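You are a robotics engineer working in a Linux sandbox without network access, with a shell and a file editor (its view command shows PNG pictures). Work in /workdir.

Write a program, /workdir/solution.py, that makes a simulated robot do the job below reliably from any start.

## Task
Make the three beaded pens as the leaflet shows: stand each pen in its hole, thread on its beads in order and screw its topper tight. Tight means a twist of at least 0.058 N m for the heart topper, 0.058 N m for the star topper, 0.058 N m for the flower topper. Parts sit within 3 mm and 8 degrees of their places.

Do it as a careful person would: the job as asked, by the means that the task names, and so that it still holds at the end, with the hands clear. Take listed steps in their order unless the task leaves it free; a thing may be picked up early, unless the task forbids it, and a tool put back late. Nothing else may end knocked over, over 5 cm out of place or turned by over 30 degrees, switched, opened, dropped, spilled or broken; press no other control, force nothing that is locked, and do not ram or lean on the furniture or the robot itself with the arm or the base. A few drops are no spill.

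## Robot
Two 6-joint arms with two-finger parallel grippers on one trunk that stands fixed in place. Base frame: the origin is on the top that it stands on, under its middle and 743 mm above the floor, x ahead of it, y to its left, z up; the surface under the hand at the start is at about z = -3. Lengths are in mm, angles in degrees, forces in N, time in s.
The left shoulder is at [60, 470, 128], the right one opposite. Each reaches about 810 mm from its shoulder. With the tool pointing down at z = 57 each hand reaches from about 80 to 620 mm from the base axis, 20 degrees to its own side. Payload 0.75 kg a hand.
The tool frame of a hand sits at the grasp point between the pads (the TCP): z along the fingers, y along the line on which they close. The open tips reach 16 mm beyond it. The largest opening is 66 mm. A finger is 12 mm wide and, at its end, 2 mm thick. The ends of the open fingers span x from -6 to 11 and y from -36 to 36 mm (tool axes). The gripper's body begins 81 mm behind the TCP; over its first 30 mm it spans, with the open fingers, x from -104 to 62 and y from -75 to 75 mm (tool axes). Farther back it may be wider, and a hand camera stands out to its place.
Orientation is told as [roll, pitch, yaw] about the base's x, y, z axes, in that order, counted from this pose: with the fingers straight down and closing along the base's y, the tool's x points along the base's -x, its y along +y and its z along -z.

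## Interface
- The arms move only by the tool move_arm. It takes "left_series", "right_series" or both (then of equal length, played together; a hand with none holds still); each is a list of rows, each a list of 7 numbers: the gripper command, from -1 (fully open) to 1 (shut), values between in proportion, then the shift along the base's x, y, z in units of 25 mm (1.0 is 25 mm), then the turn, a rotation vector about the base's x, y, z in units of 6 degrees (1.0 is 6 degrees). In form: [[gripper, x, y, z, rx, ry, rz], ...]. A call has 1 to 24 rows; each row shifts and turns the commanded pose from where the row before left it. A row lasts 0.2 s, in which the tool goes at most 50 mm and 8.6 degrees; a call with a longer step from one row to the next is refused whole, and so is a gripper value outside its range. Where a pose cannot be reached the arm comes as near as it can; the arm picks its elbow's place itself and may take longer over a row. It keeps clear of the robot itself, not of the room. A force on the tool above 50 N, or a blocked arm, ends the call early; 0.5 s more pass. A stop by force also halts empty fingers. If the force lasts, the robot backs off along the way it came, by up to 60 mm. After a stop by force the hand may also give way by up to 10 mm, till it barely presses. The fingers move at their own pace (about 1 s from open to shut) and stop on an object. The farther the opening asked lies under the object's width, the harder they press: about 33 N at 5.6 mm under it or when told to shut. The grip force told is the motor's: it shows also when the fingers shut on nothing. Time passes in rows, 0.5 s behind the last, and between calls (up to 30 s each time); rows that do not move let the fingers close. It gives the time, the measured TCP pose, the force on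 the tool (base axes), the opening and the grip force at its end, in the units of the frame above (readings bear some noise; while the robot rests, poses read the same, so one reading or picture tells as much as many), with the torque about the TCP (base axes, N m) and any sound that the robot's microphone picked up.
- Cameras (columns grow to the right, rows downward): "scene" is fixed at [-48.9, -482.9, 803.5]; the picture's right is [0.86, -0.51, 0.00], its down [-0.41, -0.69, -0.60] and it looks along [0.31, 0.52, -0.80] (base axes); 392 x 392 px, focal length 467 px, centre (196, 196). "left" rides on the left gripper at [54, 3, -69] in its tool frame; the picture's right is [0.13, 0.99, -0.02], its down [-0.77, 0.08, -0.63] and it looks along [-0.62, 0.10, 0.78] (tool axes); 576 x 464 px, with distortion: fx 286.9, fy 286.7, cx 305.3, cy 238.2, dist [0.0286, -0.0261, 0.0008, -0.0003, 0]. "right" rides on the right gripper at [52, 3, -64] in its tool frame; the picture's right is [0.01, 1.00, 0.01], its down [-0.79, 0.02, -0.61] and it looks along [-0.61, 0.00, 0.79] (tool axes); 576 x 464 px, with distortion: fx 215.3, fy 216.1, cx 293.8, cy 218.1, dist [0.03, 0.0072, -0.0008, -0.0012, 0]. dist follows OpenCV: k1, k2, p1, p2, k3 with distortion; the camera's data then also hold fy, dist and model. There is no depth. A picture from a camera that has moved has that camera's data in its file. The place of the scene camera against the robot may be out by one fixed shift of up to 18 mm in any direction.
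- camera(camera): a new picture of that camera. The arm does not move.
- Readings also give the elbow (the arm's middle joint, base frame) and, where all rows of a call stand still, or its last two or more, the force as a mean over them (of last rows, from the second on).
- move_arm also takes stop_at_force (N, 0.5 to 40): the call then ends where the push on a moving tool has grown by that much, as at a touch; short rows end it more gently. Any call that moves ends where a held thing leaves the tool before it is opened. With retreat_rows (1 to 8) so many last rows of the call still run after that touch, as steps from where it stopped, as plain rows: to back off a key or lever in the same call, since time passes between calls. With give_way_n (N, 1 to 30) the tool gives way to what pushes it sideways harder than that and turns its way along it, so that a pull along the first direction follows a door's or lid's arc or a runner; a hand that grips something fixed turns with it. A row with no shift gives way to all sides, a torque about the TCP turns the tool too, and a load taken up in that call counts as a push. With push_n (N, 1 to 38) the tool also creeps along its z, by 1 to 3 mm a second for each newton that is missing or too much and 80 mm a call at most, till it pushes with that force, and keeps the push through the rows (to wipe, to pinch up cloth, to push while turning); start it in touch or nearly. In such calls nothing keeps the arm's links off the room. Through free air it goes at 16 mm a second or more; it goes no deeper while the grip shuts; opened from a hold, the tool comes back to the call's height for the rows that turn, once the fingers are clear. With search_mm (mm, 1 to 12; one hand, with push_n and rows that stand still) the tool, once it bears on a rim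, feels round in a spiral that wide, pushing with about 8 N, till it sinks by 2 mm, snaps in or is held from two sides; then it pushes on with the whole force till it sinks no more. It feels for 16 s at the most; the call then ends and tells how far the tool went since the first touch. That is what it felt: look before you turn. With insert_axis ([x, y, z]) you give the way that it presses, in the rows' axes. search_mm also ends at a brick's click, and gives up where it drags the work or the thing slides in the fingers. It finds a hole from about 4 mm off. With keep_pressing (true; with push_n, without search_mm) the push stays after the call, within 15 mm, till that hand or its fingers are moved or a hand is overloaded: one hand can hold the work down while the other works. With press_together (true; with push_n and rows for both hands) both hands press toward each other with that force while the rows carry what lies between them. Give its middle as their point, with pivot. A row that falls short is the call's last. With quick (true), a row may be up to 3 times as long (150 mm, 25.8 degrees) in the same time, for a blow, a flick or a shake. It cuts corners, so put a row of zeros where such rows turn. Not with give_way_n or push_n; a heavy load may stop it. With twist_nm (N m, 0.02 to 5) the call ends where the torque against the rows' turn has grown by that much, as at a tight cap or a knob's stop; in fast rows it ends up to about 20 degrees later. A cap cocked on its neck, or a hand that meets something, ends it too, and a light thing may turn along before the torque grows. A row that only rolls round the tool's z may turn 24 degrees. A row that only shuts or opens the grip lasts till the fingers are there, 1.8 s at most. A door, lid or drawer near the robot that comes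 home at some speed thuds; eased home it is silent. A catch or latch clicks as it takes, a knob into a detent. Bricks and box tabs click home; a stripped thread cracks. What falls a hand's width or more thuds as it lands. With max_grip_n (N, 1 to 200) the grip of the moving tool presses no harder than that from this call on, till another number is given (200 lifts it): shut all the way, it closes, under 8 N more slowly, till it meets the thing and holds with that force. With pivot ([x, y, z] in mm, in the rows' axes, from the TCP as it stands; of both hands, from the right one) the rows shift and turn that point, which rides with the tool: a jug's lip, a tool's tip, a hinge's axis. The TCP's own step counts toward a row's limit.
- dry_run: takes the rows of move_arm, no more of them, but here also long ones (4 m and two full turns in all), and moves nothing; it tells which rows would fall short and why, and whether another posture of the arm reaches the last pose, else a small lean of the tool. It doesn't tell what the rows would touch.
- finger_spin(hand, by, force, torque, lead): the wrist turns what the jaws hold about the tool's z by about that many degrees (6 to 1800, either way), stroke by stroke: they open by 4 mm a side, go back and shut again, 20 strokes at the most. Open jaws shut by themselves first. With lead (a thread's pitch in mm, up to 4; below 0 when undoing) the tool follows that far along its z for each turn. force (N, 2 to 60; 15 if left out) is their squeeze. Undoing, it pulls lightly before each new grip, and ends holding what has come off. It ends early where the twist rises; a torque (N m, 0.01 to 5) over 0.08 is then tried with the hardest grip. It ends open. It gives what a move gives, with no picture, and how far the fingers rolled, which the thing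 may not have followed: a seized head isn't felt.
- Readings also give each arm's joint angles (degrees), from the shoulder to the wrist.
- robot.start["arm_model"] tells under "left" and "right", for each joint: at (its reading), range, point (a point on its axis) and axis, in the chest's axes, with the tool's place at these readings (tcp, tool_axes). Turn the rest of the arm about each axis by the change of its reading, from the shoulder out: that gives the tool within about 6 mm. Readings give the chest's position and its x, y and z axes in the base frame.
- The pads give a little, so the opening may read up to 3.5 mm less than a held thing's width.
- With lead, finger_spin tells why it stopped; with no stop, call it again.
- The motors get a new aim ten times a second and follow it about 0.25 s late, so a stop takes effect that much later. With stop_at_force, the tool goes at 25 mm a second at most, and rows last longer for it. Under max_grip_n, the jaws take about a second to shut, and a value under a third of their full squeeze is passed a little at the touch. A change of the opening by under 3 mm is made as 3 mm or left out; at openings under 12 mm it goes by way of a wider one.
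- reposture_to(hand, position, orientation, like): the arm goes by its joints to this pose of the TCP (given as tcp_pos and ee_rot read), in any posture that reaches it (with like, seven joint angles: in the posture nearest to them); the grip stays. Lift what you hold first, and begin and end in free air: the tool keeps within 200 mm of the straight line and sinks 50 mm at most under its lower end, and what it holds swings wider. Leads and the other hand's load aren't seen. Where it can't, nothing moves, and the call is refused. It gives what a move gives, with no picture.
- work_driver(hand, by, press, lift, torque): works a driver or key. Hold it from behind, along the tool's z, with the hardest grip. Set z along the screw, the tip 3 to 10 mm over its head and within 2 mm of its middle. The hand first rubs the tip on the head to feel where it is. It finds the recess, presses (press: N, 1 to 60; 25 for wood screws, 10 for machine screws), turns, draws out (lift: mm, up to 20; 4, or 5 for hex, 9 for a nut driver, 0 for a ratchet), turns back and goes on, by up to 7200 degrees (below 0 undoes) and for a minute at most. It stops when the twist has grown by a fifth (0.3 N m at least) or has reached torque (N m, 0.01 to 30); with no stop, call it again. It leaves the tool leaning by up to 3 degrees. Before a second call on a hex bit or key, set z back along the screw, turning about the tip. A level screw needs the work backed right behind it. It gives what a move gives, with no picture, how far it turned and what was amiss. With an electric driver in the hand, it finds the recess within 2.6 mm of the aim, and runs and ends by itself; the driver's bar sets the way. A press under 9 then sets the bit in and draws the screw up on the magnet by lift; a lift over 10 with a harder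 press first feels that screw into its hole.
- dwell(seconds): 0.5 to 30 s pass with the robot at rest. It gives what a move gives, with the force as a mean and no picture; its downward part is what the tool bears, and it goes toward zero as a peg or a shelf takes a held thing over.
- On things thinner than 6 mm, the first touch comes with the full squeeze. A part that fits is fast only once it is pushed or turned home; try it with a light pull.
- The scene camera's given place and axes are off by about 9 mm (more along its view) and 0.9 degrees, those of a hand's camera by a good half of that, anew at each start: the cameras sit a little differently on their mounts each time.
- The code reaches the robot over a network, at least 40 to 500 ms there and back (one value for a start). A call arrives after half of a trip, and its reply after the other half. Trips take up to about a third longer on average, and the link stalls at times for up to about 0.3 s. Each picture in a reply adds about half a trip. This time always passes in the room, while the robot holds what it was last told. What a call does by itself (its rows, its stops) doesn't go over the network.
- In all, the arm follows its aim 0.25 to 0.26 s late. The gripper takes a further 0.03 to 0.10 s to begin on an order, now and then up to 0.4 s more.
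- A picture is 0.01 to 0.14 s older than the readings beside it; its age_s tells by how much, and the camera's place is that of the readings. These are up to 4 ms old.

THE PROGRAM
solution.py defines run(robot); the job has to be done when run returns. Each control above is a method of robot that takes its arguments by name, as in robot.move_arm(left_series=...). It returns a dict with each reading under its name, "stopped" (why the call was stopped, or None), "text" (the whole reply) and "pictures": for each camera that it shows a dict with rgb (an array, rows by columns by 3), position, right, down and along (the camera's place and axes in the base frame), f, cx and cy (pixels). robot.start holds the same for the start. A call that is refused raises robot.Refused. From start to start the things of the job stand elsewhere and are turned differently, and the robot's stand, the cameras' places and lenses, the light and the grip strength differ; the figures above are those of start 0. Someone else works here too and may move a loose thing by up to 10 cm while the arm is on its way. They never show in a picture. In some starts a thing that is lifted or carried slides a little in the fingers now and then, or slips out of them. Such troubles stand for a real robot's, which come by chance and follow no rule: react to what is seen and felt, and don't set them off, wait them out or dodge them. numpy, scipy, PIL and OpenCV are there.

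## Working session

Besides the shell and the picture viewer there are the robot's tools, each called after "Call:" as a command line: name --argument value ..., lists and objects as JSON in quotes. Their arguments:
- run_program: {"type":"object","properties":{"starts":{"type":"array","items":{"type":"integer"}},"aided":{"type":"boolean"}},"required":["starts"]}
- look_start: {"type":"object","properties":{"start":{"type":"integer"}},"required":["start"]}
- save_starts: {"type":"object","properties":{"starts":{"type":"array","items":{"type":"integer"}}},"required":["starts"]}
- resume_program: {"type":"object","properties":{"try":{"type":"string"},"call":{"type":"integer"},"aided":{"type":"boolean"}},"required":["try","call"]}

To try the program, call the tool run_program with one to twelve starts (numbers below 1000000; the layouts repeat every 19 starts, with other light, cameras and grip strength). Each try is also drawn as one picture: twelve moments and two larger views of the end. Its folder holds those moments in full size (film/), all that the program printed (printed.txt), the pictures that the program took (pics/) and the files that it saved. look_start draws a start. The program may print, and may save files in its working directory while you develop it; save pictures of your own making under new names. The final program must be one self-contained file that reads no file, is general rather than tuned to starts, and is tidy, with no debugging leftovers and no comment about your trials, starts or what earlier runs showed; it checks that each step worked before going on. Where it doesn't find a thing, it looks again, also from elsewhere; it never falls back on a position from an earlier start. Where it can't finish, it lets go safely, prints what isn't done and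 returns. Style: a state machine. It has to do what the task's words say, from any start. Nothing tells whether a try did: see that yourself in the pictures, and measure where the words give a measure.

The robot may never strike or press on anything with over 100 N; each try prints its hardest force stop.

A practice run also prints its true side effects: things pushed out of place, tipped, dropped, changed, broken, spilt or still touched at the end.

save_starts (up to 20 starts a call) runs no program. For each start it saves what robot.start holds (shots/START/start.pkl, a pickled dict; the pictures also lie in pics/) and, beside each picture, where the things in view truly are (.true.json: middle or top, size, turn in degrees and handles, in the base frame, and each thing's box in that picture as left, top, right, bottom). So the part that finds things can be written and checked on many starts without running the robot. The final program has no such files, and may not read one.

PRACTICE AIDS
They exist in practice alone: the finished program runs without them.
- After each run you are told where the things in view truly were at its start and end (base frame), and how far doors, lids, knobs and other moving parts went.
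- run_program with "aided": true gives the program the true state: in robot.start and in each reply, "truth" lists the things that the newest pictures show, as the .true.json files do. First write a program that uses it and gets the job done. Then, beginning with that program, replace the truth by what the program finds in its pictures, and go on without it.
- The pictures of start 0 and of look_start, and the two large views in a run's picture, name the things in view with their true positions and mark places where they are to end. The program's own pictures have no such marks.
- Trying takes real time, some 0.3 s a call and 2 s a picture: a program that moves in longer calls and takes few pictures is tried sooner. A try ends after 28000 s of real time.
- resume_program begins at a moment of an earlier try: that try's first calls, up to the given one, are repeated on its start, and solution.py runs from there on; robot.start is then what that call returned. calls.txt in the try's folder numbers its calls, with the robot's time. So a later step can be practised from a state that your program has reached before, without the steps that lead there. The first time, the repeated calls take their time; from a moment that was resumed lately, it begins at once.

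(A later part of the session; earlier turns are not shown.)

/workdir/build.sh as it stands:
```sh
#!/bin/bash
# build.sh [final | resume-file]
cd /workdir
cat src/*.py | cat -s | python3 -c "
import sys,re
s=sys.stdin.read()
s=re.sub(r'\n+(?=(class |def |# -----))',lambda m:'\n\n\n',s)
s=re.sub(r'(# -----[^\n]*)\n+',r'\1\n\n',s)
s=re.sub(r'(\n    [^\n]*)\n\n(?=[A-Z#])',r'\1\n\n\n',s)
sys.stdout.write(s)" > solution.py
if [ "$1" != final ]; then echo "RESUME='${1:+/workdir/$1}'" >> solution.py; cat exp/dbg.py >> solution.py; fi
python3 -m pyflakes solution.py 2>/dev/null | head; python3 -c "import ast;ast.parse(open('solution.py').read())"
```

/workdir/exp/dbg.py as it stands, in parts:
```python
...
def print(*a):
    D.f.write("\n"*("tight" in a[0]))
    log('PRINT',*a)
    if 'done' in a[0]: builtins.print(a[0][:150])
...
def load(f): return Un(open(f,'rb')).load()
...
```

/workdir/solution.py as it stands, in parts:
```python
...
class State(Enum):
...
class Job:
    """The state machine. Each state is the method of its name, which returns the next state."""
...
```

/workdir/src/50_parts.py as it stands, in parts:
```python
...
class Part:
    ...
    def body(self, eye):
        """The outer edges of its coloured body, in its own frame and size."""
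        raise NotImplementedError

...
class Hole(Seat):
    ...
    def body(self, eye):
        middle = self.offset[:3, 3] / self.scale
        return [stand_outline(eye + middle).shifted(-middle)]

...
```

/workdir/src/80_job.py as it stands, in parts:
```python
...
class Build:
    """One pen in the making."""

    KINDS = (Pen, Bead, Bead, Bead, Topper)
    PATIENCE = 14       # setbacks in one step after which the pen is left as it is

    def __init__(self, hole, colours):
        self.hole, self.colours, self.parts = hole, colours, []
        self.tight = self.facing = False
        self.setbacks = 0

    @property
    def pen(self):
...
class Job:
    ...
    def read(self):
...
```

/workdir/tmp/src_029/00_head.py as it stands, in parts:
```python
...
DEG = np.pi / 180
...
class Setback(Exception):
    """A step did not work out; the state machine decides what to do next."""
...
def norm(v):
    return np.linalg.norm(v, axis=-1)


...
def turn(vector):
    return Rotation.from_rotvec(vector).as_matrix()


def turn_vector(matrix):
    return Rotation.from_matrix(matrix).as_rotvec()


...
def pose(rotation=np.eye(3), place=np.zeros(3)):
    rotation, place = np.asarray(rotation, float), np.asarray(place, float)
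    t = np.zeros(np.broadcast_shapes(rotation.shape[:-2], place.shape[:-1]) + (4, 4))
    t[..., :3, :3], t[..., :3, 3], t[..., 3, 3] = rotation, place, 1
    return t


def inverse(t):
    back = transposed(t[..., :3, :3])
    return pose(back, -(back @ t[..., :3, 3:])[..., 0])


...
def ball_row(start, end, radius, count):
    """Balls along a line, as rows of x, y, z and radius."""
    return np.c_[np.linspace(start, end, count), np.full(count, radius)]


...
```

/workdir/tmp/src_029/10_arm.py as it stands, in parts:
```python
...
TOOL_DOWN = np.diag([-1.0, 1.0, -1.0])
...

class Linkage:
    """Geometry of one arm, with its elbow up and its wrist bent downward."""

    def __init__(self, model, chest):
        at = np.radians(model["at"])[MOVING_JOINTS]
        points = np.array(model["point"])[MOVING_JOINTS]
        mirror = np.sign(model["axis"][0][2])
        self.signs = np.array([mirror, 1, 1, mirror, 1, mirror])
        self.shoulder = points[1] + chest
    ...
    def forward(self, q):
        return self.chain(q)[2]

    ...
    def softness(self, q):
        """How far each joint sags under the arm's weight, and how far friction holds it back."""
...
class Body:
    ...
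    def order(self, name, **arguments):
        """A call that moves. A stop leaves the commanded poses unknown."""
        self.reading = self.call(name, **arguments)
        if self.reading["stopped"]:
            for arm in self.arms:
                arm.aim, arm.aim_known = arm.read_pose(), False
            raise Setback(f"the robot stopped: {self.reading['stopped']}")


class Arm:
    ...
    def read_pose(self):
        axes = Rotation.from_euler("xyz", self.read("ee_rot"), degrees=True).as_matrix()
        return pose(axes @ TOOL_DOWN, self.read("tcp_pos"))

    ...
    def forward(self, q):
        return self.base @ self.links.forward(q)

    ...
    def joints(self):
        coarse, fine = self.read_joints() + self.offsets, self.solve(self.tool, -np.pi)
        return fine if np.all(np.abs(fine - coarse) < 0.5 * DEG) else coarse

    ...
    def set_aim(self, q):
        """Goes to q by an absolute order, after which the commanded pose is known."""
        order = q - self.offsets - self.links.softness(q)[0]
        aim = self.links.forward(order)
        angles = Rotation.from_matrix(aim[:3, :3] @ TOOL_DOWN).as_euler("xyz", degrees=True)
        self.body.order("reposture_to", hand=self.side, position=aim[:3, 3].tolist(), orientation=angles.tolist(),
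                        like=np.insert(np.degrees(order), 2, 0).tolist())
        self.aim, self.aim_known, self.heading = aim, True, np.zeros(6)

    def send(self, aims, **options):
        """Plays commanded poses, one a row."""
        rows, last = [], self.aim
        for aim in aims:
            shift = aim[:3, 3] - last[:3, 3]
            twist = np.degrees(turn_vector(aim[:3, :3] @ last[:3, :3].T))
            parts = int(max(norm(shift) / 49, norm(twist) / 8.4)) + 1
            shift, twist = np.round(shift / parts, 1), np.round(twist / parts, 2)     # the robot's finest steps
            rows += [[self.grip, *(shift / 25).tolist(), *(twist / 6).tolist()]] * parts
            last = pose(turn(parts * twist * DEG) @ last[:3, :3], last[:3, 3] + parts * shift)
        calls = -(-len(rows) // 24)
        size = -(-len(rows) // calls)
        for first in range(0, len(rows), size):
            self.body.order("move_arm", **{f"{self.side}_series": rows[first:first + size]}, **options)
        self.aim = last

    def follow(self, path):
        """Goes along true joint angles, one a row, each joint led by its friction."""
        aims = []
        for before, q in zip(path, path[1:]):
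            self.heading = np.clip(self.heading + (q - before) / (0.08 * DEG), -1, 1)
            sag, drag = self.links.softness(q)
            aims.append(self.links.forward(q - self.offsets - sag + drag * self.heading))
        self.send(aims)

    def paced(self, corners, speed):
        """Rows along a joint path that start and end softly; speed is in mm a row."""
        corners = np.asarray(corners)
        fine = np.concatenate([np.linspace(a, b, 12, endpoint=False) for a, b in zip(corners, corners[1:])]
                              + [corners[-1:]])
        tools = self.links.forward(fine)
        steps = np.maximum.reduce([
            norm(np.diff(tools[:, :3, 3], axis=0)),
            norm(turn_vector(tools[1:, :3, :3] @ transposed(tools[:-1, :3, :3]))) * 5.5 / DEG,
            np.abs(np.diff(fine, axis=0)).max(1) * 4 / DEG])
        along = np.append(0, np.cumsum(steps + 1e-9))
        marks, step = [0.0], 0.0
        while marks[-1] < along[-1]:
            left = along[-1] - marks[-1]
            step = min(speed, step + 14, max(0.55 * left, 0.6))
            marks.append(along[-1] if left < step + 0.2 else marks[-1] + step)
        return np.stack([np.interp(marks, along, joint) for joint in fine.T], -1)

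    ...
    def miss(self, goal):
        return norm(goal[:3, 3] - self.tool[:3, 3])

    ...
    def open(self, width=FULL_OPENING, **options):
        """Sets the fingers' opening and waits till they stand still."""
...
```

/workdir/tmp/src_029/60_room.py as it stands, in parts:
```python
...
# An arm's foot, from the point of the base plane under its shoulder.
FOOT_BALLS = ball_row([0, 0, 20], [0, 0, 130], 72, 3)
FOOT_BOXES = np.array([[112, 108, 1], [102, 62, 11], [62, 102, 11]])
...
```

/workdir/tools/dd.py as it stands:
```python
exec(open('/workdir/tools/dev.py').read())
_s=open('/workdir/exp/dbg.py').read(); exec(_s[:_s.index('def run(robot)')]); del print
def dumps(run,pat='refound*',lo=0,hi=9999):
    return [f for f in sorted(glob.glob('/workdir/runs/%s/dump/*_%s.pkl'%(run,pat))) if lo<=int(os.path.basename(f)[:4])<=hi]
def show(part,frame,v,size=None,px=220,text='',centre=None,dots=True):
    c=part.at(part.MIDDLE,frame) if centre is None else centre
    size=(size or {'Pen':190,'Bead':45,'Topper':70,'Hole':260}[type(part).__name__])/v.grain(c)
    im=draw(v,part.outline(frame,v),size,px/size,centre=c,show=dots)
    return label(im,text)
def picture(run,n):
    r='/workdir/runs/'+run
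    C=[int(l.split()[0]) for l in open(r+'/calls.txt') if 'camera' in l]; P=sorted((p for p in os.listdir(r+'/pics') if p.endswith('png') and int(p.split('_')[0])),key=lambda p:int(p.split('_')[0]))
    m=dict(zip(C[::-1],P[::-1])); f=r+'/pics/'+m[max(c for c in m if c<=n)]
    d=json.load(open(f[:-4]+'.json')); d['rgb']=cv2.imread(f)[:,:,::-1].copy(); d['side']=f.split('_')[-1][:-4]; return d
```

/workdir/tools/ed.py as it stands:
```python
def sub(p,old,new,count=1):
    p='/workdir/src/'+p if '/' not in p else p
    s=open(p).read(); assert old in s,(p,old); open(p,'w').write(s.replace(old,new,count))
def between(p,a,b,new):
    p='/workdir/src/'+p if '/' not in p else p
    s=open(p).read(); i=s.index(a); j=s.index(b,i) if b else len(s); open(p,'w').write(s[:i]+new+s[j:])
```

View /workdir/tmp/m.png

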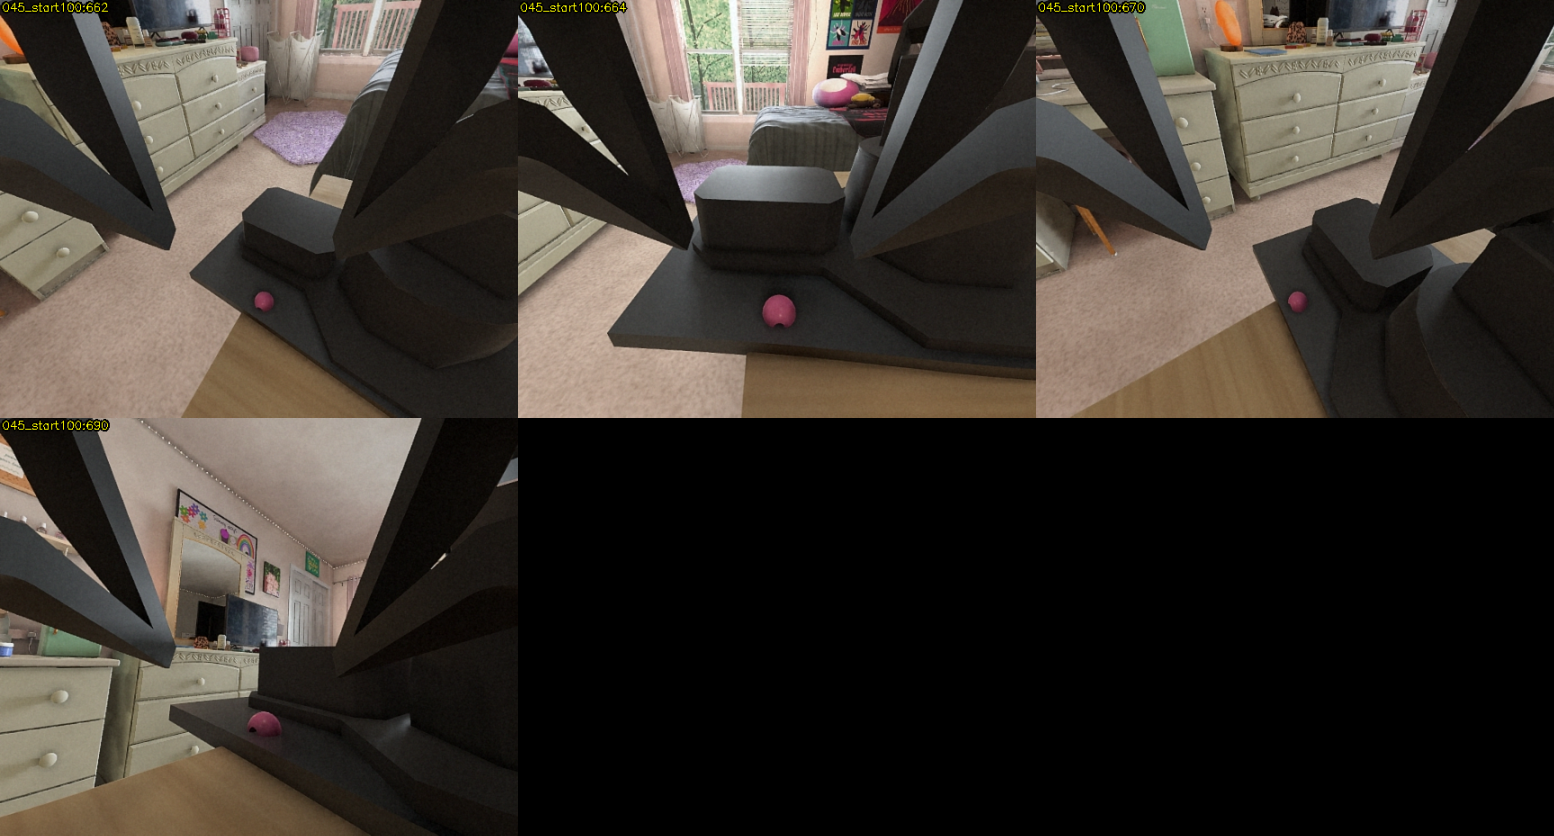

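```bash
cd /workdir && grep -l "slipped out" runs/0[23]*/log.txt runs/034*/printed.txt | while read f; do echo "== $f"; grep -n -B6 -A8 "slipped out" $f | cut -c1-150 | grep -v "lift\|settled\|cpu\|above\|held" ; done | head -150; cat runs/034_start100/printed.txt | head -20
```

```text
locate: the teal bead has to be looked for anew
fit: the robot stopped: stopped in row 8 (left hand): the held thing left the tool; the commanded pose is now the measured one
check: the pink bead is not in its place
seek: the robot refused reposture_to: it found no way there; nothing moved
locate: the robot refused reposture_to: it found no way there; nothing moved
locate: the robot refused reposture_to: it found no way there; nothing moved
locate: the robot refused reposture_to: it found no way there; nothing moved
locate: the robot refused reposture_to: it found no way there; nothing moved
locate: the robot refused reposture_to: it found no way there; nothing moved
locate: the robot refused reposture_to: it found no way there; nothing moved
locate: the robot refused reposture_to: it found no way there; nothing moved
locate: the robot refused reposture_to: it found no way there; nothing moved
locate: the robot refused reposture_to: it found no way there; nothing moved
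locate: the robot refused reposture_to: it found no way there; nothing moved
locate: the robot refused reposture_to: it found no way there; nothing moved
the flower topper is tight at 0.11 N m
the star topper is tight at 0.10 N m
not done: fit the pink bead, fit the heart topper, tighten the heart topper, turn the heart topper to the front
```

```bash
cd /workdir; grep -c "left the tool" runs/0[23]*/log.txt runs/034*/printed.txt | grep -v ":0"; grep -l "left the tool" runs/0[23]*/log.txt | while read f; do echo "== $f"; grep -B6 -A10 "left the tool" $f | cut -c1-150 | grep -v "lift\|settled\|above\|held [0-9]" ; done | head -120; sed -n '520,560p' runs/034_start100/calls.txt
```

```text
runs/037_start104/log.txt:1
runs/034_start100/printed.txt:1
runs/034_start104/printed.txt:4
== runs/037_start104/log.txt
 300    683   grasp right cost 2.5 z [ 0.  -0.1 -1. ] y [ 0.9  0.3 -0. ] open 35 [238.9 -33.5  12.6] tilt 0 | err [-0.7 -0.5  0.4] tilt 4
 310    708   STAND [2. 3. 0. 0.]
 311    710   STAND [26. 16.  0.  4.]
 311    710   reply move_arm {'stopped': 'stopped in row 8 (right hand): the held thing left the tool; the commanded pose is now the measured one', 's
 311    710 Traceback (most recent call last):
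  File "solution.py", line 2963, in g
    try: return f(job)
                ~^^^^^
  File "solution.py", line 2737, in take
    as_planned = pick_up(self.scene, part, grasp)
  File "solution.py", line 2950, in g
    r=f(*a,**k)
  File "solution.py", line 2331, in pick_up
    as_planned = work_free(scene, arm, part, tool, idle_pull)
520 1090.6 s move_arm
521 1094.4 s move_arm
522 1094.6 s camera
523 1096.8 s move_arm
524 1098.8 s move_arm
525 1101.5 s move_arm
526 1103.1 s move_arm
527 1104.3 s move_arm
528 1106.2 s move_arm
529 1108.2 s move_arm
530 1113.8 s move_arm
531 1119.2 s move_arm
532 1123.7 s move_arm
533 1124.0 s camera
534 1124.4 s camera
535 1126.8 s move_arm
536 1128.5 s move_arm
537 1130.3 s move_arm
538 1132.1 s move_arm
539 1133.9 s move_arm
540 1135.8 s move_arm
541 1137.6 s move_arm
542 1139.6 s move_arm
543 1141.4 s move_arm
544 1143.3 s move_arm
545 1145.1 s move_arm
546 1146.9 s move_arm
547 1147.2 s camera
548 1147.6 s camera
549 1150.6 s move_arm
550 1150.9 s camera
551 1151.3 s camera
552 1152.9 s move_arm
553 1154.7 s move_arm
554 1157.3 s move_arm
555 1159.9 s move_arm
556 1162.3 s move_arm
557 1162.6 s camera
558 1165.3 s move_arm
559 1165.6 s camera
560 1170.0 s move_arm
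```

```bash
cd /workdir && cat tools/ed.py; python3 - <<'EOF'
import re
p='src/10_arm.py'; s=open(p).read()
a=s.index('    def send(self, aims'); b=s.index('    def follow(self')
s=s[:a]+'''    def lose_aim(self):
        self.aim, self.aim_known = self.read_pose(), False

    def send(self, aims, **options):
        """Plays commanded poses, one a row. Near its own body the robot may leave rows out without a word."""
        rows, reached = [], [self.aim]
        for aim in aims:
            shift = aim[:3, 3] - reached[-1][:3, 3]
            twist = np.degrees(turn_vector(aim[:3, :3] @ reached[-1][:3, :3].T))
            parts = int(max(norm(shift) / 49, norm(twist) / 8.4)) + 1
            shift, twist = np.round(shift / parts, 1), np.round(twist / parts, 2)     # the robot's finest steps
            for _ in range(parts):
                rows.append([self.grip, *(shift / 25).tolist(), *(twist / 6).tolist()])
                reached.append(pose(turn(twist * DEG) @ reached[-1][:3, :3], reached[-1][:3, 3] + shift))
        for some in np.array_split(range(len(rows)), -(-len(rows) // 24)):
            self.body.order("move_arm", **{f"{self.side}_series": [rows[k] for k in some]}, **options)
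            self.aim = reached[some[-1] + 1]
            lag = inverse(self.aim) @ self.read_pose()
            if norm(lag[:3, 3]) > 40 or norm(turn_vector(lag[:3, :3])) > 30 * DEG:
                self.lose_aim()
                raise Setback(f"the {self.side} arm has been held back")

'''+s[b:]
s=s.replace('''                arm.aim, arm.aim_known = arm.read_pose(), False
''','''                arm.lose_aim()
''')
s=s.replace('''        angles = Rotation.from_matrix(aim[:3, :3] @ TOOL_DOWN).as_euler("xyz", degrees=True)
''','''        angles = Rotation.from_matrix(aim[:3, :3] @ TOOL_DOWN).as_euler("xyz", degrees=True)
        self.lose_aim()
''')
open(p,'w').write(s)
p='src/60_room.py'; s=open(p).read()
s=s.replace('FOOT_BALLS = ball_row([0, 0, 20], [0, 0, 130], 72, 3)','FOOT_BALLS = np.r_[ball_row([0, 0, 20], [0, 0, 130], 72, 3), ball_row([-115, 0, 20], [-85, 0, 90], 62, 2)]')
open(p,'w').write(s)
EOF
sed -i 's/PATIENCE = 14  /PATIENCE = 20  /' src/80_job.py; grep -n PATIENCE src/80_job.py
cat > tmp/t.py <<'EOF'
exec(open('tools/dd.py').read())
job,_=load('runs/035_start100/dump/0523_S_LOCATE.pkl')
a=job.arms[0]
E=[]
for f in sorted(glob.glob('runs/0[234]*/joints.txt')):
    for l in open(f):
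        try: r=json.loads(l)
        except: continue
        t=a.links.forward(np.radians([r[5],r[8]])); d=inverse(t[0])@t[1]
        E.append((norm(d[:3,3]),norm(turn_vector(d[:3,:3]))/DEG,f,r[0]))
print(len(E))
for e in sorted(E)[::-1][:40]: print('%.0f %.0f %s %d'%e)
EOF
python3 tmp/t.py
```

```text
def sub(p,old,new,count=1):
    p='/workdir/src/'+p if '/' not in p else p
    s=open(p).read(); assert old in s,(p,old); open(p,'w').write(s.replace(old,new,count))
def between(p,a,b,new):
    p='/workdir/src/'+p if '/' not in p else p
    s=open(p).read(); i=s.index(a); j=s.index(b,i) if b else len(s); open(p,'w').write(s[:i]+new+s[j:])
35:    PATIENCE = 20       # setbacks in one step after which the pen is left as it is
97:        return State.RECOVER if self.build.setbacks < Build.PATIENCE + 6 else State.FINISH
155:        builds = [build for build in self.builds[::-1] if build.left_to_do() and build.setbacks < Build.PATIENCE]
320:            return State.FIT if build.setbacks % 3 and build.setbacks < Build.PATIENCE else State.SET_DOWN
321:        return State.CHECK if self.unchecked and build.setbacks < Build.PATIENCE else State.CHOOSE
27214
288 80 runs/045_start100/joints.txt 804
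114 19 runs/045_start100/joints.txt 668
67 2 runs/045_start100/joints.txt 680
65 2 runs/045_start100/joints.txt 686
64 2 runs/045_start100/joints.txt 681
57 7 runs/024_start8/joints.txt 482
57 36 runs/045_start100/joints.txt 773
56 23 runs/045_start100/joints.txt 695
56 1 runs/045_start100/joints.txt 762
56 1 runs/045_start100/joints.txt 761
56 72 runs/045_start100/joints.txt 693
56 1 runs/045_start100/joints.txt 734
56 1 runs/045_start100/joints.txt 720
55 1 runs/045_start100/joints.txt 767
54 1 runs/045_start100/joints.txt 739
53 1 runs/045_start100/joints.txt 725
52 35 runs/045_start100/joints.txt 774
49 53 runs/045_start100/joints.txt 742
40 173 runs/045_start100/joints.txt 795
35 3 runs/022_start4/joints.txt 275
33 3 runs/024_start11/joints.txt 648
30 155 runs/046_start100/joints.txt 663
30 155 runs/045_start100/joints.txt 666
28 85 runs/045_start100/joints.txt 750
27 49 runs/045_start100/joints.txt 752
27 3 runs/042_start104/joints.txt 321
24 2 runs/042_start104/joints.txt 320
23 39 runs/046_start100/joints.txt 666
21 39 runs/045_start100/joints.txt 743
20 3 runs/024_start9/joints.txt 350
20 0 runs/045_start100/joints.txt 783
20 0 runs/045_start100/joints.txt 788
19 2 runs/042_start104/joints.txt 319
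19 34 runs/045_start100/joints.txt 673
19 2 runs/024_start11/joints.txt 887
19 0 runs/045_start100/joints.txt 703
19 2 runs/032_start60/joints.txt 838
19 2 runs/032_start60/joints.txt 836
19 2 runs/032_start60/joints.txt 843
19 2 runs/032_start60/joints.txt 834
```

```bash
cd /workdir && ls runs/035_start104/dump | grep -E "^0(29|30)" ; ./build.sh runs/035_start104/dump/0300_S_TAKE.pkl; cat >> solution.py <<'EOF'
_ck=Job.check
def _check(job):
    r=_ck(job); return State.FINISH
Job.check=_check
EOF
cat tools/par.sh; grep -n "chart.find\|\.find(" tools/t_*.py
```

```text
0294_S_LOCATE.pkl
0294_refound_pink_pen.pkl
0294_refound_stand.pkl
0294_refound_white_bead.pkl
0300_S_TAKE.pkl
0300_refound_purple_bead.pkl
#!/bin/bash
# par.sh script : runs it on all 19 layouts in two processes
cd /workdir; export OMP_NUM_THREADS=1 OPENBLAS_NUM_THREADS=1
(python3 $1 tmp/m.png 0 1 2 3 4 5 6 7 8 9 > tmp/p1.txt 2>&1 & python3 $1 tmp/m2.png 10 11 12 13 14 15 16 17 18 > tmp/p2.txt 2>&1; wait); cat tmp/p1.txt tmp/p2.txt
tools/t_find.py:8:        ch.log=[]; part.frame=ch.find(part,Room(kit.table,[lf.box(),kit.board_box(),kit.stand_box()],[TRUNK_BALLS,B]+[p.balls() for p in parts]))
```

Call:
resume_program --try "035_start104" --call 300 --aided true

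```text
start 104: the program ran to its end; ended at 893 s after 85 calls; force stops 0; side effects: none; picture: runs/047_start104/film.png
truly, at the start (base frame, mm): pink pen middle [284.0, 238.0, 18.0], turned -89.0 degrees; red bead middle [429.0, -258.0, 13.0], turned -42.0 degrees; pink bead middle [326.0, -279.0, 1.0], turned -129.0 degrees; teal pen middle [283.0, 292.0, 18.0], turned -89.0 degrees; blue bead middle [287.0, -191.0, 13.0], turned 129.0 degrees; white bead middle [427.0, -109.0, 13.0], turned 137.0 degrees; purple pen middle [286.0, 184.0, 18.0], turned -89.0 degrees; yellow bead middle [422.0, 116.0, 13.0], turned -14.0 degrees; purple bead middle [242.0, -32.0, 14.0], turned -96.0 degrees; heart topper middle [234.0, -77.0, 10.0], turned -77.0 degrees; flower topper middle [106.0, 9.0, -2.0], turned -13.0 degrees; pen stand middle [317.0, 29.0, 25.0], turned -89.0 degrees; pen kit board middle [317.0, 29.0, 4.0], turned -89.0 degrees; leaflet middle [589.0, 57.0, 117.0], turned -91.0 degrees; blue towel middle [409.0, -456.0, 17.0], its own corners [[325.0, -406.0, -5.0], [394.0, -549.0, -5.0], [346.0, -544.0, 30.0], [513.0, -326.0, -5.0]], 25% lying open
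truly, at the end (base frame, mm): pink pen middle [315.0, 98.0, 82.0], turned 100.0 degrees; white bead middle [315.0, 99.0, 103.0], turned -114.0 degrees; red bead middle [430.0, -259.0, 13.0], turned -42.0 degrees; pink bead middle [326.0, -279.0, 1.0], turned -129.0 degrees; teal pen middle [318.0, 27.0, 82.0], turned 106.0 degrees; blue bead middle [320.0, 27.0, 103.0], turned 104.0 degrees; white bead middle [427.0, -110.0, 13.0], turned 137.0 degrees; teal bead middle [190.0, -212.0, 1.0], turned -12.0 degrees; purple pen middle [320.0, -42.0, 82.0], turned -101.0 degrees; yellow bead middle [321.0, -41.0, 103.0], turned -26.0 degrees; purple bead middle [321.0, -42.0, 121.0], turned -131.0 degrees; white bead middle [164.0, -107.0, 1.0], turned 83.0 degrees; heart topper middle [234.0, -79.0, 10.0], turned -77.0 degrees; star topper middle [140.0, 94.0, -2.0], turned 19.0 degrees; flower topper middle [106.0, 9.0, -2.0], turned -13.0 degrees; blue towel middle [409.0, -456.0, 17.0], its own corners [[325.0, -406.0, -5.0], [394.0, -549.0, -5.0], [346.0, -544.0, 30.0], [513.0, -326.0, -5.0]], 25% lying open
not done: fit the red bead, fit the pink bead, fit the heart topper, tighten the heart topper, turn the heart topper to the front, fit the white bead,
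```

```bash
cd /workdir && cut -c1-150 runs/047_start104/log.txt | grep -v refound; ls runs/032_start47/dump | grep -E "^030.*TAKE"; ls runs/029_start9/dump | grep -E "^031.*TAKE"; cat > exp/one.py <<'EOF'
_ck=Job.check
def _check(job):
    r=_ck(job); return State.DONE
Job.check=_check
EOF
./build.sh runs/032_start47/dump/0301_S_TAKE.pkl; cat exp/one.py >> solution.py
```

```text
 300    683 TAKE purple bead cpu 0 mem 101
 300    683   grasp right cost 0.5 z [ 0.3  0.1 -0.9] y [-0.3  0.9  0. ] open 35 [238.9 -33.5  12.6] tilt 0 | err [-0.7 -0.5  0.4] tilt 4
 304    695   above [239.1 -33.6  12.6] tilt 0 | err [-0.5 -0.6  0.4] tilt 4
 306    699   lift 9.1 by 13.1
 307    702   settled [ 0.2 -0.   0.7]
 310    707   lift 20.2 by 3.1
 314    721   lift 19.2 by 4.4
 317    732   STAND [ 0. -2.  0.  0.]
 318    734   lift 13.8 by 6.6
 319    736   STAND [1. 0. 3. 0.]
 320    740   STAND [-1.  0. -3.  0.]
 322    745   lift 3.1 by 14.3
 323    747   held 18.1 exp 19.4
 323    747 SET_DOWN purple bead cpu 1 mem 117
 327    764 LOCATE purple bead cpu 7 mem 118
 332    774 TAKE purple bead cpu 7 mem 118
 332    774   grasp left cost 0.4 z [-0.  -0.5 -0.9] y [ 1.  -0.1  0. ] open 35 [ 107.7 -166.    -1.4] tilt 0 | err [ 0.1 -0.1  0.5] tilt 0
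 336    788   above [ 108.4 -166.1   -1.4] tilt 0 | err [ 0.8 -0.1  0.5] tilt 0
 338    792   lift 8.0 by 14.5
 341    800   settled [-0.4  0.1 -0.8]
 344    805 PRINT take: the left arm has been held back
 344    805 RECOVER purple bead cpu 7 mem 118
 346    809 LOCATE purple bead cpu 7 mem 118
 352    819 TAKE purple bead cpu 8 mem 121
 352    819   grasp right cost 0.3 z [ 0.1  0.1 -1. ] y [-0.7  0.7  0. ] open 35 [ 106.9 -165.9   -1.3] tilt 0 | err [0.3 0.  0.5] tilt 0
 356    831   above [ 106.3 -166.    -1.3] tilt 0 | err [-0.2 -0.1  0.5] tilt 0
 358    836   lift 12.0 by 13.2
 359    838   settled [0.4 0.9 0.7]
 362    843   lift 12.5 by 14.0
 363    846   held 18.1 exp 19.4
 363    846 FIT purple bead cpu 8 mem 121
 367    856   gauge depth -19.5 aside 2.2 slant 2.1 left [320.3 -38.9 181. ] tilt 0 | err [-0.2  0.   0.8] tilt 0
 369    861   settled [ 0.4 -0.1 -1.2]
 371    861   gauge depth -1.5 aside 0.5 slant 2.5 left [321.2 -41.3 163. ] tilt 0 | err [-0.4 -0.3  0.8] tilt 0
 375    866   gauge depth 12.2 aside 1.4 slant 2.9 left [320.1 -41.2 149.3] tilt 0 | err [-0.4 -0.3  0.1] tilt 0
 378    873 CHECK purple bead cpu 10 mem 154
 383    882 FINISH purple bead cpu 10 mem 166

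 385    892 PRINT not done: fit the red bead, fit the pink bead, fit the heart topper, tighten the heart topper, turn the heart topper to the front, f
0301_S_TAKE.pkl
0319_S_TAKE.pkl
```

Call:
resume_program --try "032_start47" --call 301 --aided true

```text
start 47: the program ran to its end; ended at 736 s after 66 calls; force stops 0; side effects: none; picture: runs/048_start47/film.png
truly, at the start (base frame, mm): pink pen middle [284.0, 238.0, 18.0], turned -89.0 degrees; white bead middle [152.0, -26.0, 1.0], turned -115.0 degrees; red bead middle [429.0, -258.0, 13.0], turned -42.0 degrees; pink bead middle [326.0, -279.0, 1.0], turned -129.0 degrees; teal pen middle [283.0, 292.0, 18.0], turned -89.0 degrees; blue bead middle [287.0, -191.0, 13.0], turned 129.0 degrees; white bead middle [427.0, -109.0, 13.0], turned 137.0 degrees; teal bead middle [190.0, -212.0, 1.0], turned -12.0 degrees; purple pen middle [286.0, 184.0, 18.0], turned -89.0 degrees; yellow bead middle [422.0, 116.0, 13.0], turned -14.0 degrees; purple bead middle [242.0, -32.0, 14.0], turned -96.0 degrees; white bead middle [164.0, -107.0, 1.0], turned 83.0 degrees; heart topper middle [234.0, -77.0, 10.0], turned -77.0 degrees; star topper middle [139.0, 96.0, -2.0], turned 18.0 degrees; flower topper middle [108.0, 9.0, -2.0], turned -19.0 degrees; pen stand middle [317.0, 29.0, 25.0], turned -89.0 degrees
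truly, at the end (base frame, mm): pink pen middle [314.0, 94.0, 82.0], turned 101.0 degrees; white bead middle [316.0, 94.0, 103.0], turned -89.0 degrees; red bead middle [427.0, -259.0, 13.0], turned -42.0 degrees; pink bead middle [326.0, -280.0, 1.0], turned -129.0 degrees; teal pen middle [314.0, 27.0, 82.0], turned -65.0 degrees; blue bead middle [313.0, 27.0, 103.0], turned 108.0 degrees; white bead middle [425.0, -110.0, 13.0], turned 137.0 degrees; teal bead middle [190.0, -212.0, 1.0], turned -12.0 degrees; purple pen middle [318.0, -44.0, 82.0], turned -100.0 degrees; yellow bead middle [319.0, -45.0, 103.0], turned -28.0 degrees; purple bead middle [319.0, -45.0, 121.0], turned -67.0 degrees; white bead middle [164.0, -107.0, 1.0], turned 83.0 degrees; heart topper middle [233.0, -80.0, 10.0], turned -77.0 degrees; star topper middle [139.0, 96.0, -2.0], turned 18.0 degrees; flower topper middle [108.0, 9.0, -2.0], turned -19.0 degrees; pen stand middle [315.0, 26.0, 25.0], turned -88.0 degrees
```

```bash
cd /workdir && cut -c1-150 runs/048_start47/log.txt | grep -v refound; sed -n '338,348p' runs/047_start104/calls.txt; cat > tmp/t.py <<'EOF'
exec(open('tools/dd.py').read())
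job,_=load('runs/047_start104/dump/0344_S_RECOVER.pkl')
a=job.arms[0]
print(job.body.reading['text'][:900]); print(a.tool, np.degrees(a.joints))
for l in open('runs/047_start104/joints.txt'):
    r=json.loads(l)
    if 333<r[0]<350: print(r[:3],np.array(r[4]),np.array(r[5]),np.array(r[8])-np.array(r[5]))
EOF
python3 tmp/t.py
```

```text
 301    595 TAKE purple bead cpu 1 mem 101
 301    595   grasp right cost 0.5 z [ 0.3  0.1 -0.9] y [-0.4  0.9  0. ] open 35 [238.5 -34.   12.5] tilt 0 | err [-0.5 -0.2  0.3] tilt 4
 306    608   above [238.8 -34.1  12.5] tilt 0 | err [-0.2 -0.3  0.3] tilt 4
 308    612   lift 9.4 by 12.7
 309    615   settled [ 0.3 -0.2  0.7]
 312    619   STAND [ 0. -2.  1.  1.]
 312    619   lift 21.5 by 2.3
 316    631   lift 20.7 by 3.9
 320    641   lift 15.2 by 3.6
 322    647   STAND [-2. -1. -1.  0.]
 324    652   lift -0.2 by 14.6
 325    654   held 18.2 exp 19.4
 325    654 SET_DOWN purple bead cpu 2 mem 117
 329    668 LOCATE purple bead cpu 7 mem 117
 334    677 TAKE purple bead cpu 7 mem 117
 334    677   grasp left cost 0.5 z [-0.  -0.5 -0.9] y [ 1.  -0.1  0. ] open 35 [ 110.  -164.5   -1.7] tilt 0 | err [-1.   0.4  0.1] tilt 0
 339    692   above [ 110.5 -164.4   -1.7] tilt 0 | err [-0.6  0.4  0.1] tilt 0
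 341    696   lift 9.0 by 13.5
 342    698   settled [ 0.8  0.4 -0.7]
 345    702   lift 6.1 by 15.2
 346    704   held 18.8 exp 19.4
 346    704 FIT purple bead cpu 8 mem 117
 351    716   gauge depth -20.1 aside 4.5 slant 1.4 right [318.4 -43.4 181.4] tilt 0 | err [0.4 0.4 0.1] tilt 1
 353    720   settled [ 0.2  0.4 -0.6]
 355    720   gauge depth -1.8 aside 0.4 slant 0.9 right [317.8 -47.1 163. ] tilt 0 | err [-0.3 -0.2 -0.2] tilt 1
 359    724   gauge depth 12.2 aside 0.8 slant 1.2 right [316.9 -47.4 149. ] tilt 1 | err [-0.1  0.5  0.8] tilt 1
 362    729 CHECK purple bead cpu 9 mem 153
338 792.5 s move_arm
339 795.5 s move_arm
340 797.4 s move_arm
341 799.5 s move_arm
342 801.2 s move_arm
343 802.5 s move_arm
344 804.7 s move_arm
345 806.1 s move_arm
346 808.6 s move_arm
347 811.4 s move_arm
348 812.5 s reposture_to
t: 804.7
left_tcp_pos: [102.3, -166.5, 28.0]
left_ee_rot: [3.4, -28.1, -96.8]
left_force: [-0.3, 3.5, -7.6]
left_moment: [-0.37, 0.05, 0.05]
left_gripper_width: 18.1
left_grip_force: 33.3
left_joint angles: [85.6, 46.0, 0.0, 61.4, 2.8, 44.4, -11.9]
left_elbow: [79.8, 214.0, 294.0]
right_tcp_pos: [248.4, -379.5, 282.3]
right_ee_rot: [0.9, -0.5, -0.6]
right_force: [2.6, 1.3, -7.3]
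right_moment: [0.24, -0.28, 0.03]
right_gripper_width: 65.9
right_grip_force: 0.0
right_joint angles: [25.1, -27.8, 0.0, 106.1, 0.7, 100.9, 25.7]
right_elbow: [-19.0, -507.0, 421.0]
left joints allow a turn about the tool's z of: [160.0, -180.0]
chest position: [0.0, 0.1, 128.0]
chest axes: [[1.0, 0.0, 0.0], [0.0, 1.0, 0.0], [0.0, 0.0, 1.0]]
[[   0.1    1.    -0.   107.2]
 [   0.9   -0.1   -0.5 -163.2]
 [  -0.5    0.    -0.9   21.2]
 [   0.     0.     0.     1. ]] [ 84.4  46.6  61.4   6.3  45.  -12.1]
[335, 'left', 25] [ 25.1 -27.3 106.1  -0.1 101.   25.3] [ 84.3  44.7  59.9   6.4  48.1 -12.1] [-0.   0.  -0.1  0.2  0.  -0.1]
[337, 'left', 7] [ 84.2  44.8  59.8   6.6  48.1 -12.2] [ 84.2  46.4  61.5   6.7  44.8 -12.7] [ 0.2 -0.1  0.3 -0.3 -0.2  0.5]
[338, 'left', 7] [ 84.4  46.3  61.8   6.5  44.6 -12.2] [ 84.2  45.4  60.6   6.5  46.7 -12.4] [-0.1  0.  -0.2  0.2  0.1 -0.3]
[339, 'left', 11] [ 84.1  45.4  60.4   6.7  46.8 -12.7] [ 84.2  47.5  62.2   7.   43.  -13. ] [-0.1  0.1 -0.1 -0.1  0.1  0.2]
[340, 'left', 6] [ 84.1  47.6  62.2   6.8  43.1 -12.8] [ 84.2  46.5  61.6   6.8  44.7 -12.7] [ 0.   0.3 -0.6  0.   0.6  0.3]
[341, 'left', 7] [ 84.2  46.7  60.9   6.8  45.2 -12.4] [ 84.2  47.5  62.2   7.   43.  -13. ] [ 0.   0.3 -0.5 -0.   0.6  0. ]
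[346, 'left', 9] [ 84.4  46.5  61.2   6.4  45.2 -12.3] [ 84.3  44.1  58.3   5.9  50.6 -11.6] [ 0.  -1.6 -3.3  0.1  1.  -0.3]
[347, 'left', 9] [ 84.4  42.5  55.    6.1  51.5 -11.9] [ 81.6  42.1  56.7  11.3  59.6 -27.2] [-0.4 -1.7 -3.5  1.4  1.6 -0.4]
```

```bash
cd /workdir && python3 - <<'EOF'
exec(open('tools/ed.py').read())
between('10_arm.py','    def send(self, aims','    def paced(self','''    def send(self, aims, **options):
        """Plays commanded poses, one a row."""
        rows, last = [], self.aim
        for aim in aims:
            shift = aim[:3, 3] - last[:3, 3]
            twist = np.degrees(turn_vector(aim[:3, :3] @ last[:3, :3].T))
            parts = int(max(norm(shift) / 49, norm(twist) / 8.4)) + 1
            shift, twist = np.round(shift / parts, 1), np.round(twist / parts, 2)     # the robot's finest steps
            rows += [[self.grip, *(shift / 25).tolist(), *(twist / 6).tolist()]] * parts
            last = pose(turn(parts * twist * DEG) @ last[:3, :3], last[:3, 3] + parts * shift)
        for some in in_calls(rows):
            self.body.order("move_arm", **{f"{self.side}_series": some.tolist()}, **options)
        self.aim = last

    def follow(self, path):
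        """Goes along true joint angles, one a row, each joint led by its friction."""
        for steps in in_calls(list(zip(path, path[1:]))):
            aims = []
            for before, q in steps:
                self.heading = np.clip(self.heading + (q - before) / (0.08 * DEG), -1, 1)
                sag, drag = self.links.softness(q)
                aims.append(self.links.forward(q - self.offsets - sag + drag * self.heading))
            self.send(aims)
            if self.miss(self.forward(q)) > 40 or np.abs(self.joints - q).max() > 25 * DEG:
                self.lose_aim()
                raise Setback(f"the {self.side} arm has been held back")

''')
sub('10_arm.py','class Linkage:','''def in_calls(rows):
    """Rows in even shares, each no longer than a call may be."""
    return np.array_split(rows, -(-len(rows) // 24))


class Linkage:''')
EOF
cat > tmp/t.py <<'EOF'
import glob,json,numpy as np
E=[]
for f in sorted(glob.glob('runs/0[23]*/joints.txt')):
    for l in open(f):
        try: r=json.loads(l)
        except: continue
        E.append((np.abs(np.array(r[5])-r[8]).max(),r[2],f,r[0]))
for e in sorted(E)[::-1][:10]: print(e)
print(min(e[1] for e in E))
EOF
python3 tmp/t.py
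./build.sh runs/029_start9/dump/0319_S_TAKE.pkl; cat exp/one.py >> solution.py
```

```text
(np.float64(7.995999999999999), 100, 'runs/024_start8/joints.txt', 482)
(np.float64(5.34), 23, 'runs/022_start0/joints.txt', 1460)
(np.float64(5.033999999999999), 11, 'runs/022_start0/joints.txt', 1583)
(np.float64(4.739999999999998), 35, 'runs/022_start0/joints.txt', 1479)
(np.float64(4.666), 19, 'runs/022_start2/joints.txt', 1038)
(np.float64(4.498999999999999), 12, 'runs/022_start0/joints.txt', 1463)
(np.float64(4.292000000000002), 6, 'runs/022_start2/joints.txt', 1024)
(np.float64(4.018000000000001), 6, 'runs/022_start2/joints.txt', 1015)
(np.float64(3.979999999999997), 24, 'runs/022_start0/joints.txt', 1572)
(np.float64(3.8440000000000083), 6, 'runs/022_start2/joints.txt', 1006)
2
```

Call:
resume_program --try "029_start9" --call 319 --aided true

```text
start 9: the program ran to its end; ended at 705 s after 64 calls; force stops 0; side effects: none; picture: runs/049_start9/film.png
truly, at the start (base frame, mm): pink pen middle [284.0, 238.0, 18.0], turned -89.0 degrees; white bead middle [152.0, -26.0, 1.0], turned -115.0 degrees; red bead middle [429.0, -258.0, 13.0], turned -42.0 degrees; pink bead middle [326.0, -279.0, 1.0], turned -129.0 degrees; teal pen middle [283.0, 292.0, 18.0], turned -89.0 degrees; blue bead middle [287.0, -191.0, 13.0], turned 129.0 degrees; white bead middle [427.0, -109.0, 13.0], turned 137.0 degrees; teal bead middle [190.0, -212.0, 1.0], turned -12.0 degrees; purple pen middle [286.0, 184.0, 18.0], turned -89.0 degrees; yellow bead middle [422.0, 116.0, 13.0], turned -14.0 degrees; purple bead middle [242.0, -32.0, 14.0], turned -96.0 degrees; white bead middle [164.0, -107.0, 1.0], turned 83.0 degrees; heart topper middle [234.0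, -77.0, 10.0], turned -77.0 degrees; star topper middle [140.0, 95.0, -2.0], turned 19.0 degrees; flower topper middle [106.0, 5.0, -2.0], turned -19.0 degrees; pen stand middle [317.0, 29.0, 25.0], turned -89.0 degrees
truly, at the end (base frame, mm): pink pen middle [315.0, 97.0, 82.0], turned 101.0 degrees; white bead middle [316.0, 96.0, 103.0], turned -101.0 degrees; red bead middle [426.0, -258.0, 13.0], turned -42.0 degrees; pink bead middle [326.0, -279.0, 1.0], turned -129.0 degrees; teal pen middle [315.0, 26.0, 82.0], turned -71.0 degrees; blue bead middle [314.0, 26.0, 103.0], turned 103.0 degrees; white bead middle [425.0, -109.0, 13.0], turned 137.0 degrees; teal bead middle [190.0, -212.0, 1.0], turned -12.0 degrees; purple pen middle [319.0, -42.0, 82.0], turned -100.0 degrees; yellow bead middle [319.0, -42.0, 103.0], turned -37.0 degrees; purple bead middle [320.0, -43.0, 121.0], turned 50.0 degrees; white bead middle [164.0, -107.0, 1.0], turned 83.0 degrees; heart topper middle [234.0, -79.0, 10.0], turned -77.0 degrees; star topper middle [140.0, 95.0, -2.0], turned 19.0 degrees; flower topper middle [106.0, 5.0, -2.0], turned -19.0 degrees; pen stand middle [316.0, 27.0, 25.0], turned -88.0 degrees
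```

```bash
cd /workdir; cat tools/t_find.py; time tools/par.sh tools/t_find.py | cut -c1-220; ./build.sh
```

```text
exec(open('/workdir/tools/dev.py').read())
ims=[]
for k in map(int,sys.argv[2:]):
    arms,V,kit,P,T=survey(k); t0=time.time()
    lf=Leaflet(P,kit); rec=lf.read(V); B=clutter(kit,V)
    ch=Chart(kit,V); t1=time.time(); out=[]; parts=[]
    for part in [Pen(c,kit.scale) for c in PEN_COLOURS]+[Bead(c,kit.scale) for c in BEAD_COLOURS]+[Topper(c,kit.scale) for c in TOPPER_COLOURS]:
        ch.log=[]; part.frame=ch.find(part,Room(kit.table,[lf.box(),kit.board_box(),kit.stand_box()],[TRUNK_BALLS,B]+[p.balls() for p in parts]))
        part.frame is not None and ch.log.append(part.fitted(part.frame,best_views(V,part.middle,4),part.SPREAD)[1])
        tr=[t for t in T if t['name']==str(part)]; ok=False
        if part.frame is not None:
            parts.append(part); c=part.at({'Pen':71.25,'Bead':0,'Topper':17}[type(part).__name__]); t=min(tr,key=lambda t:norm(c-t['centre']))
            ok=norm(c-t['centre'])<5 and (isinstance(part,Bead) or t['tilt']<20 or abs((np.degrees(np.arctan2(part.axis[1],part.axis[0]))+(270 if isinstance(part,Pen) else 90)-t['yaw']+180)%360-180)<8)
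        else: t=tr[0]; part.frame=pose()
        o='%s%s %s'%(part.colour[:2],type(part).__name__[0],','.join('%.0f'%(100*g) for g in ch.log))
        if not ok:
            o='**'+o
            for v in best_views(V,t['centre'],4): ims.append(label(draw(v,part.outline(part.frame,v),*((200,1) if isinstance(part,Pen) else (66.7,3)),centre=t['centre']),'%d %s'%(k,part)))
        if not ok or ch.log[0]<part.LIKELY+.12: out.append(o)
    pickle.dump({'parts':[(type(p).__name__,p.colour,p.frame) for p in parts],'clutter':B,'recipe':rec},open('/workdir/tmp/parts_%d.pkl'%k,'wb'))
    print(k,'%.0fs %.0fs'%(t1-t0,time.time()-t1),rec and '|'.join(''.join(c[:2] for c in r) for r in rec),' '.join(out),flush=True)
if ims: sheet(ims[:54],8,sys.argv[1],0.85)
0 1s 4s piwhrepire|publwhpuye|teyetewhor 
1 1s 5s piwhrepire|publwhpuye|teyetewhor 
2 2s 6s piwhrepire|teblwhteye|puyepuwhor 
3 1s 5s piwhrepire|publwhpuye|teyetewhor yeB 75
4 2s 5s piwhrepire|teblwhteye|puyepuwhor 
5 2s 5s piwhrepire|publwhpuye|teyetewhor 
6 2s 5s piwhrepire|teblwhteye|puyepuwhor 
7 2s 5s piwhrepire|teblwhteye|puyepuwhor 
8 2s 5s piwhrepire|teblwhteye|puyepuwhor 
9 2s 5s piwhrepire|teblwhteye|puyepuwhor 
10 1s 6s piwhrepire|teblwhteye|puyepuwhor whB 71
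11 1s 5s piwhrepire|publwhpuye|teyetewhor 
12 2s 5s piwhrepire|publwhpuye|teyetewhor 
13 1s 5s piwhrepire|publwhpuye|teyetewhor 
14 2s 5s piwhrepire|teblwhteye|puyepuwhor 
15 2s 7s piwhrepire|teblwhteye|puyepuwhor 
16 2s 5s piwhrepire|teblwhteye|puyepuwhor 
17 2s 5s piwhrepire|teblwhteye|puyepuwhor 
18 2s 6s piwhrepire|publwhpuye|teyetewhor **orT 80
real	1m6.398s
user	2m4.843s
sys	0m2.921s
```

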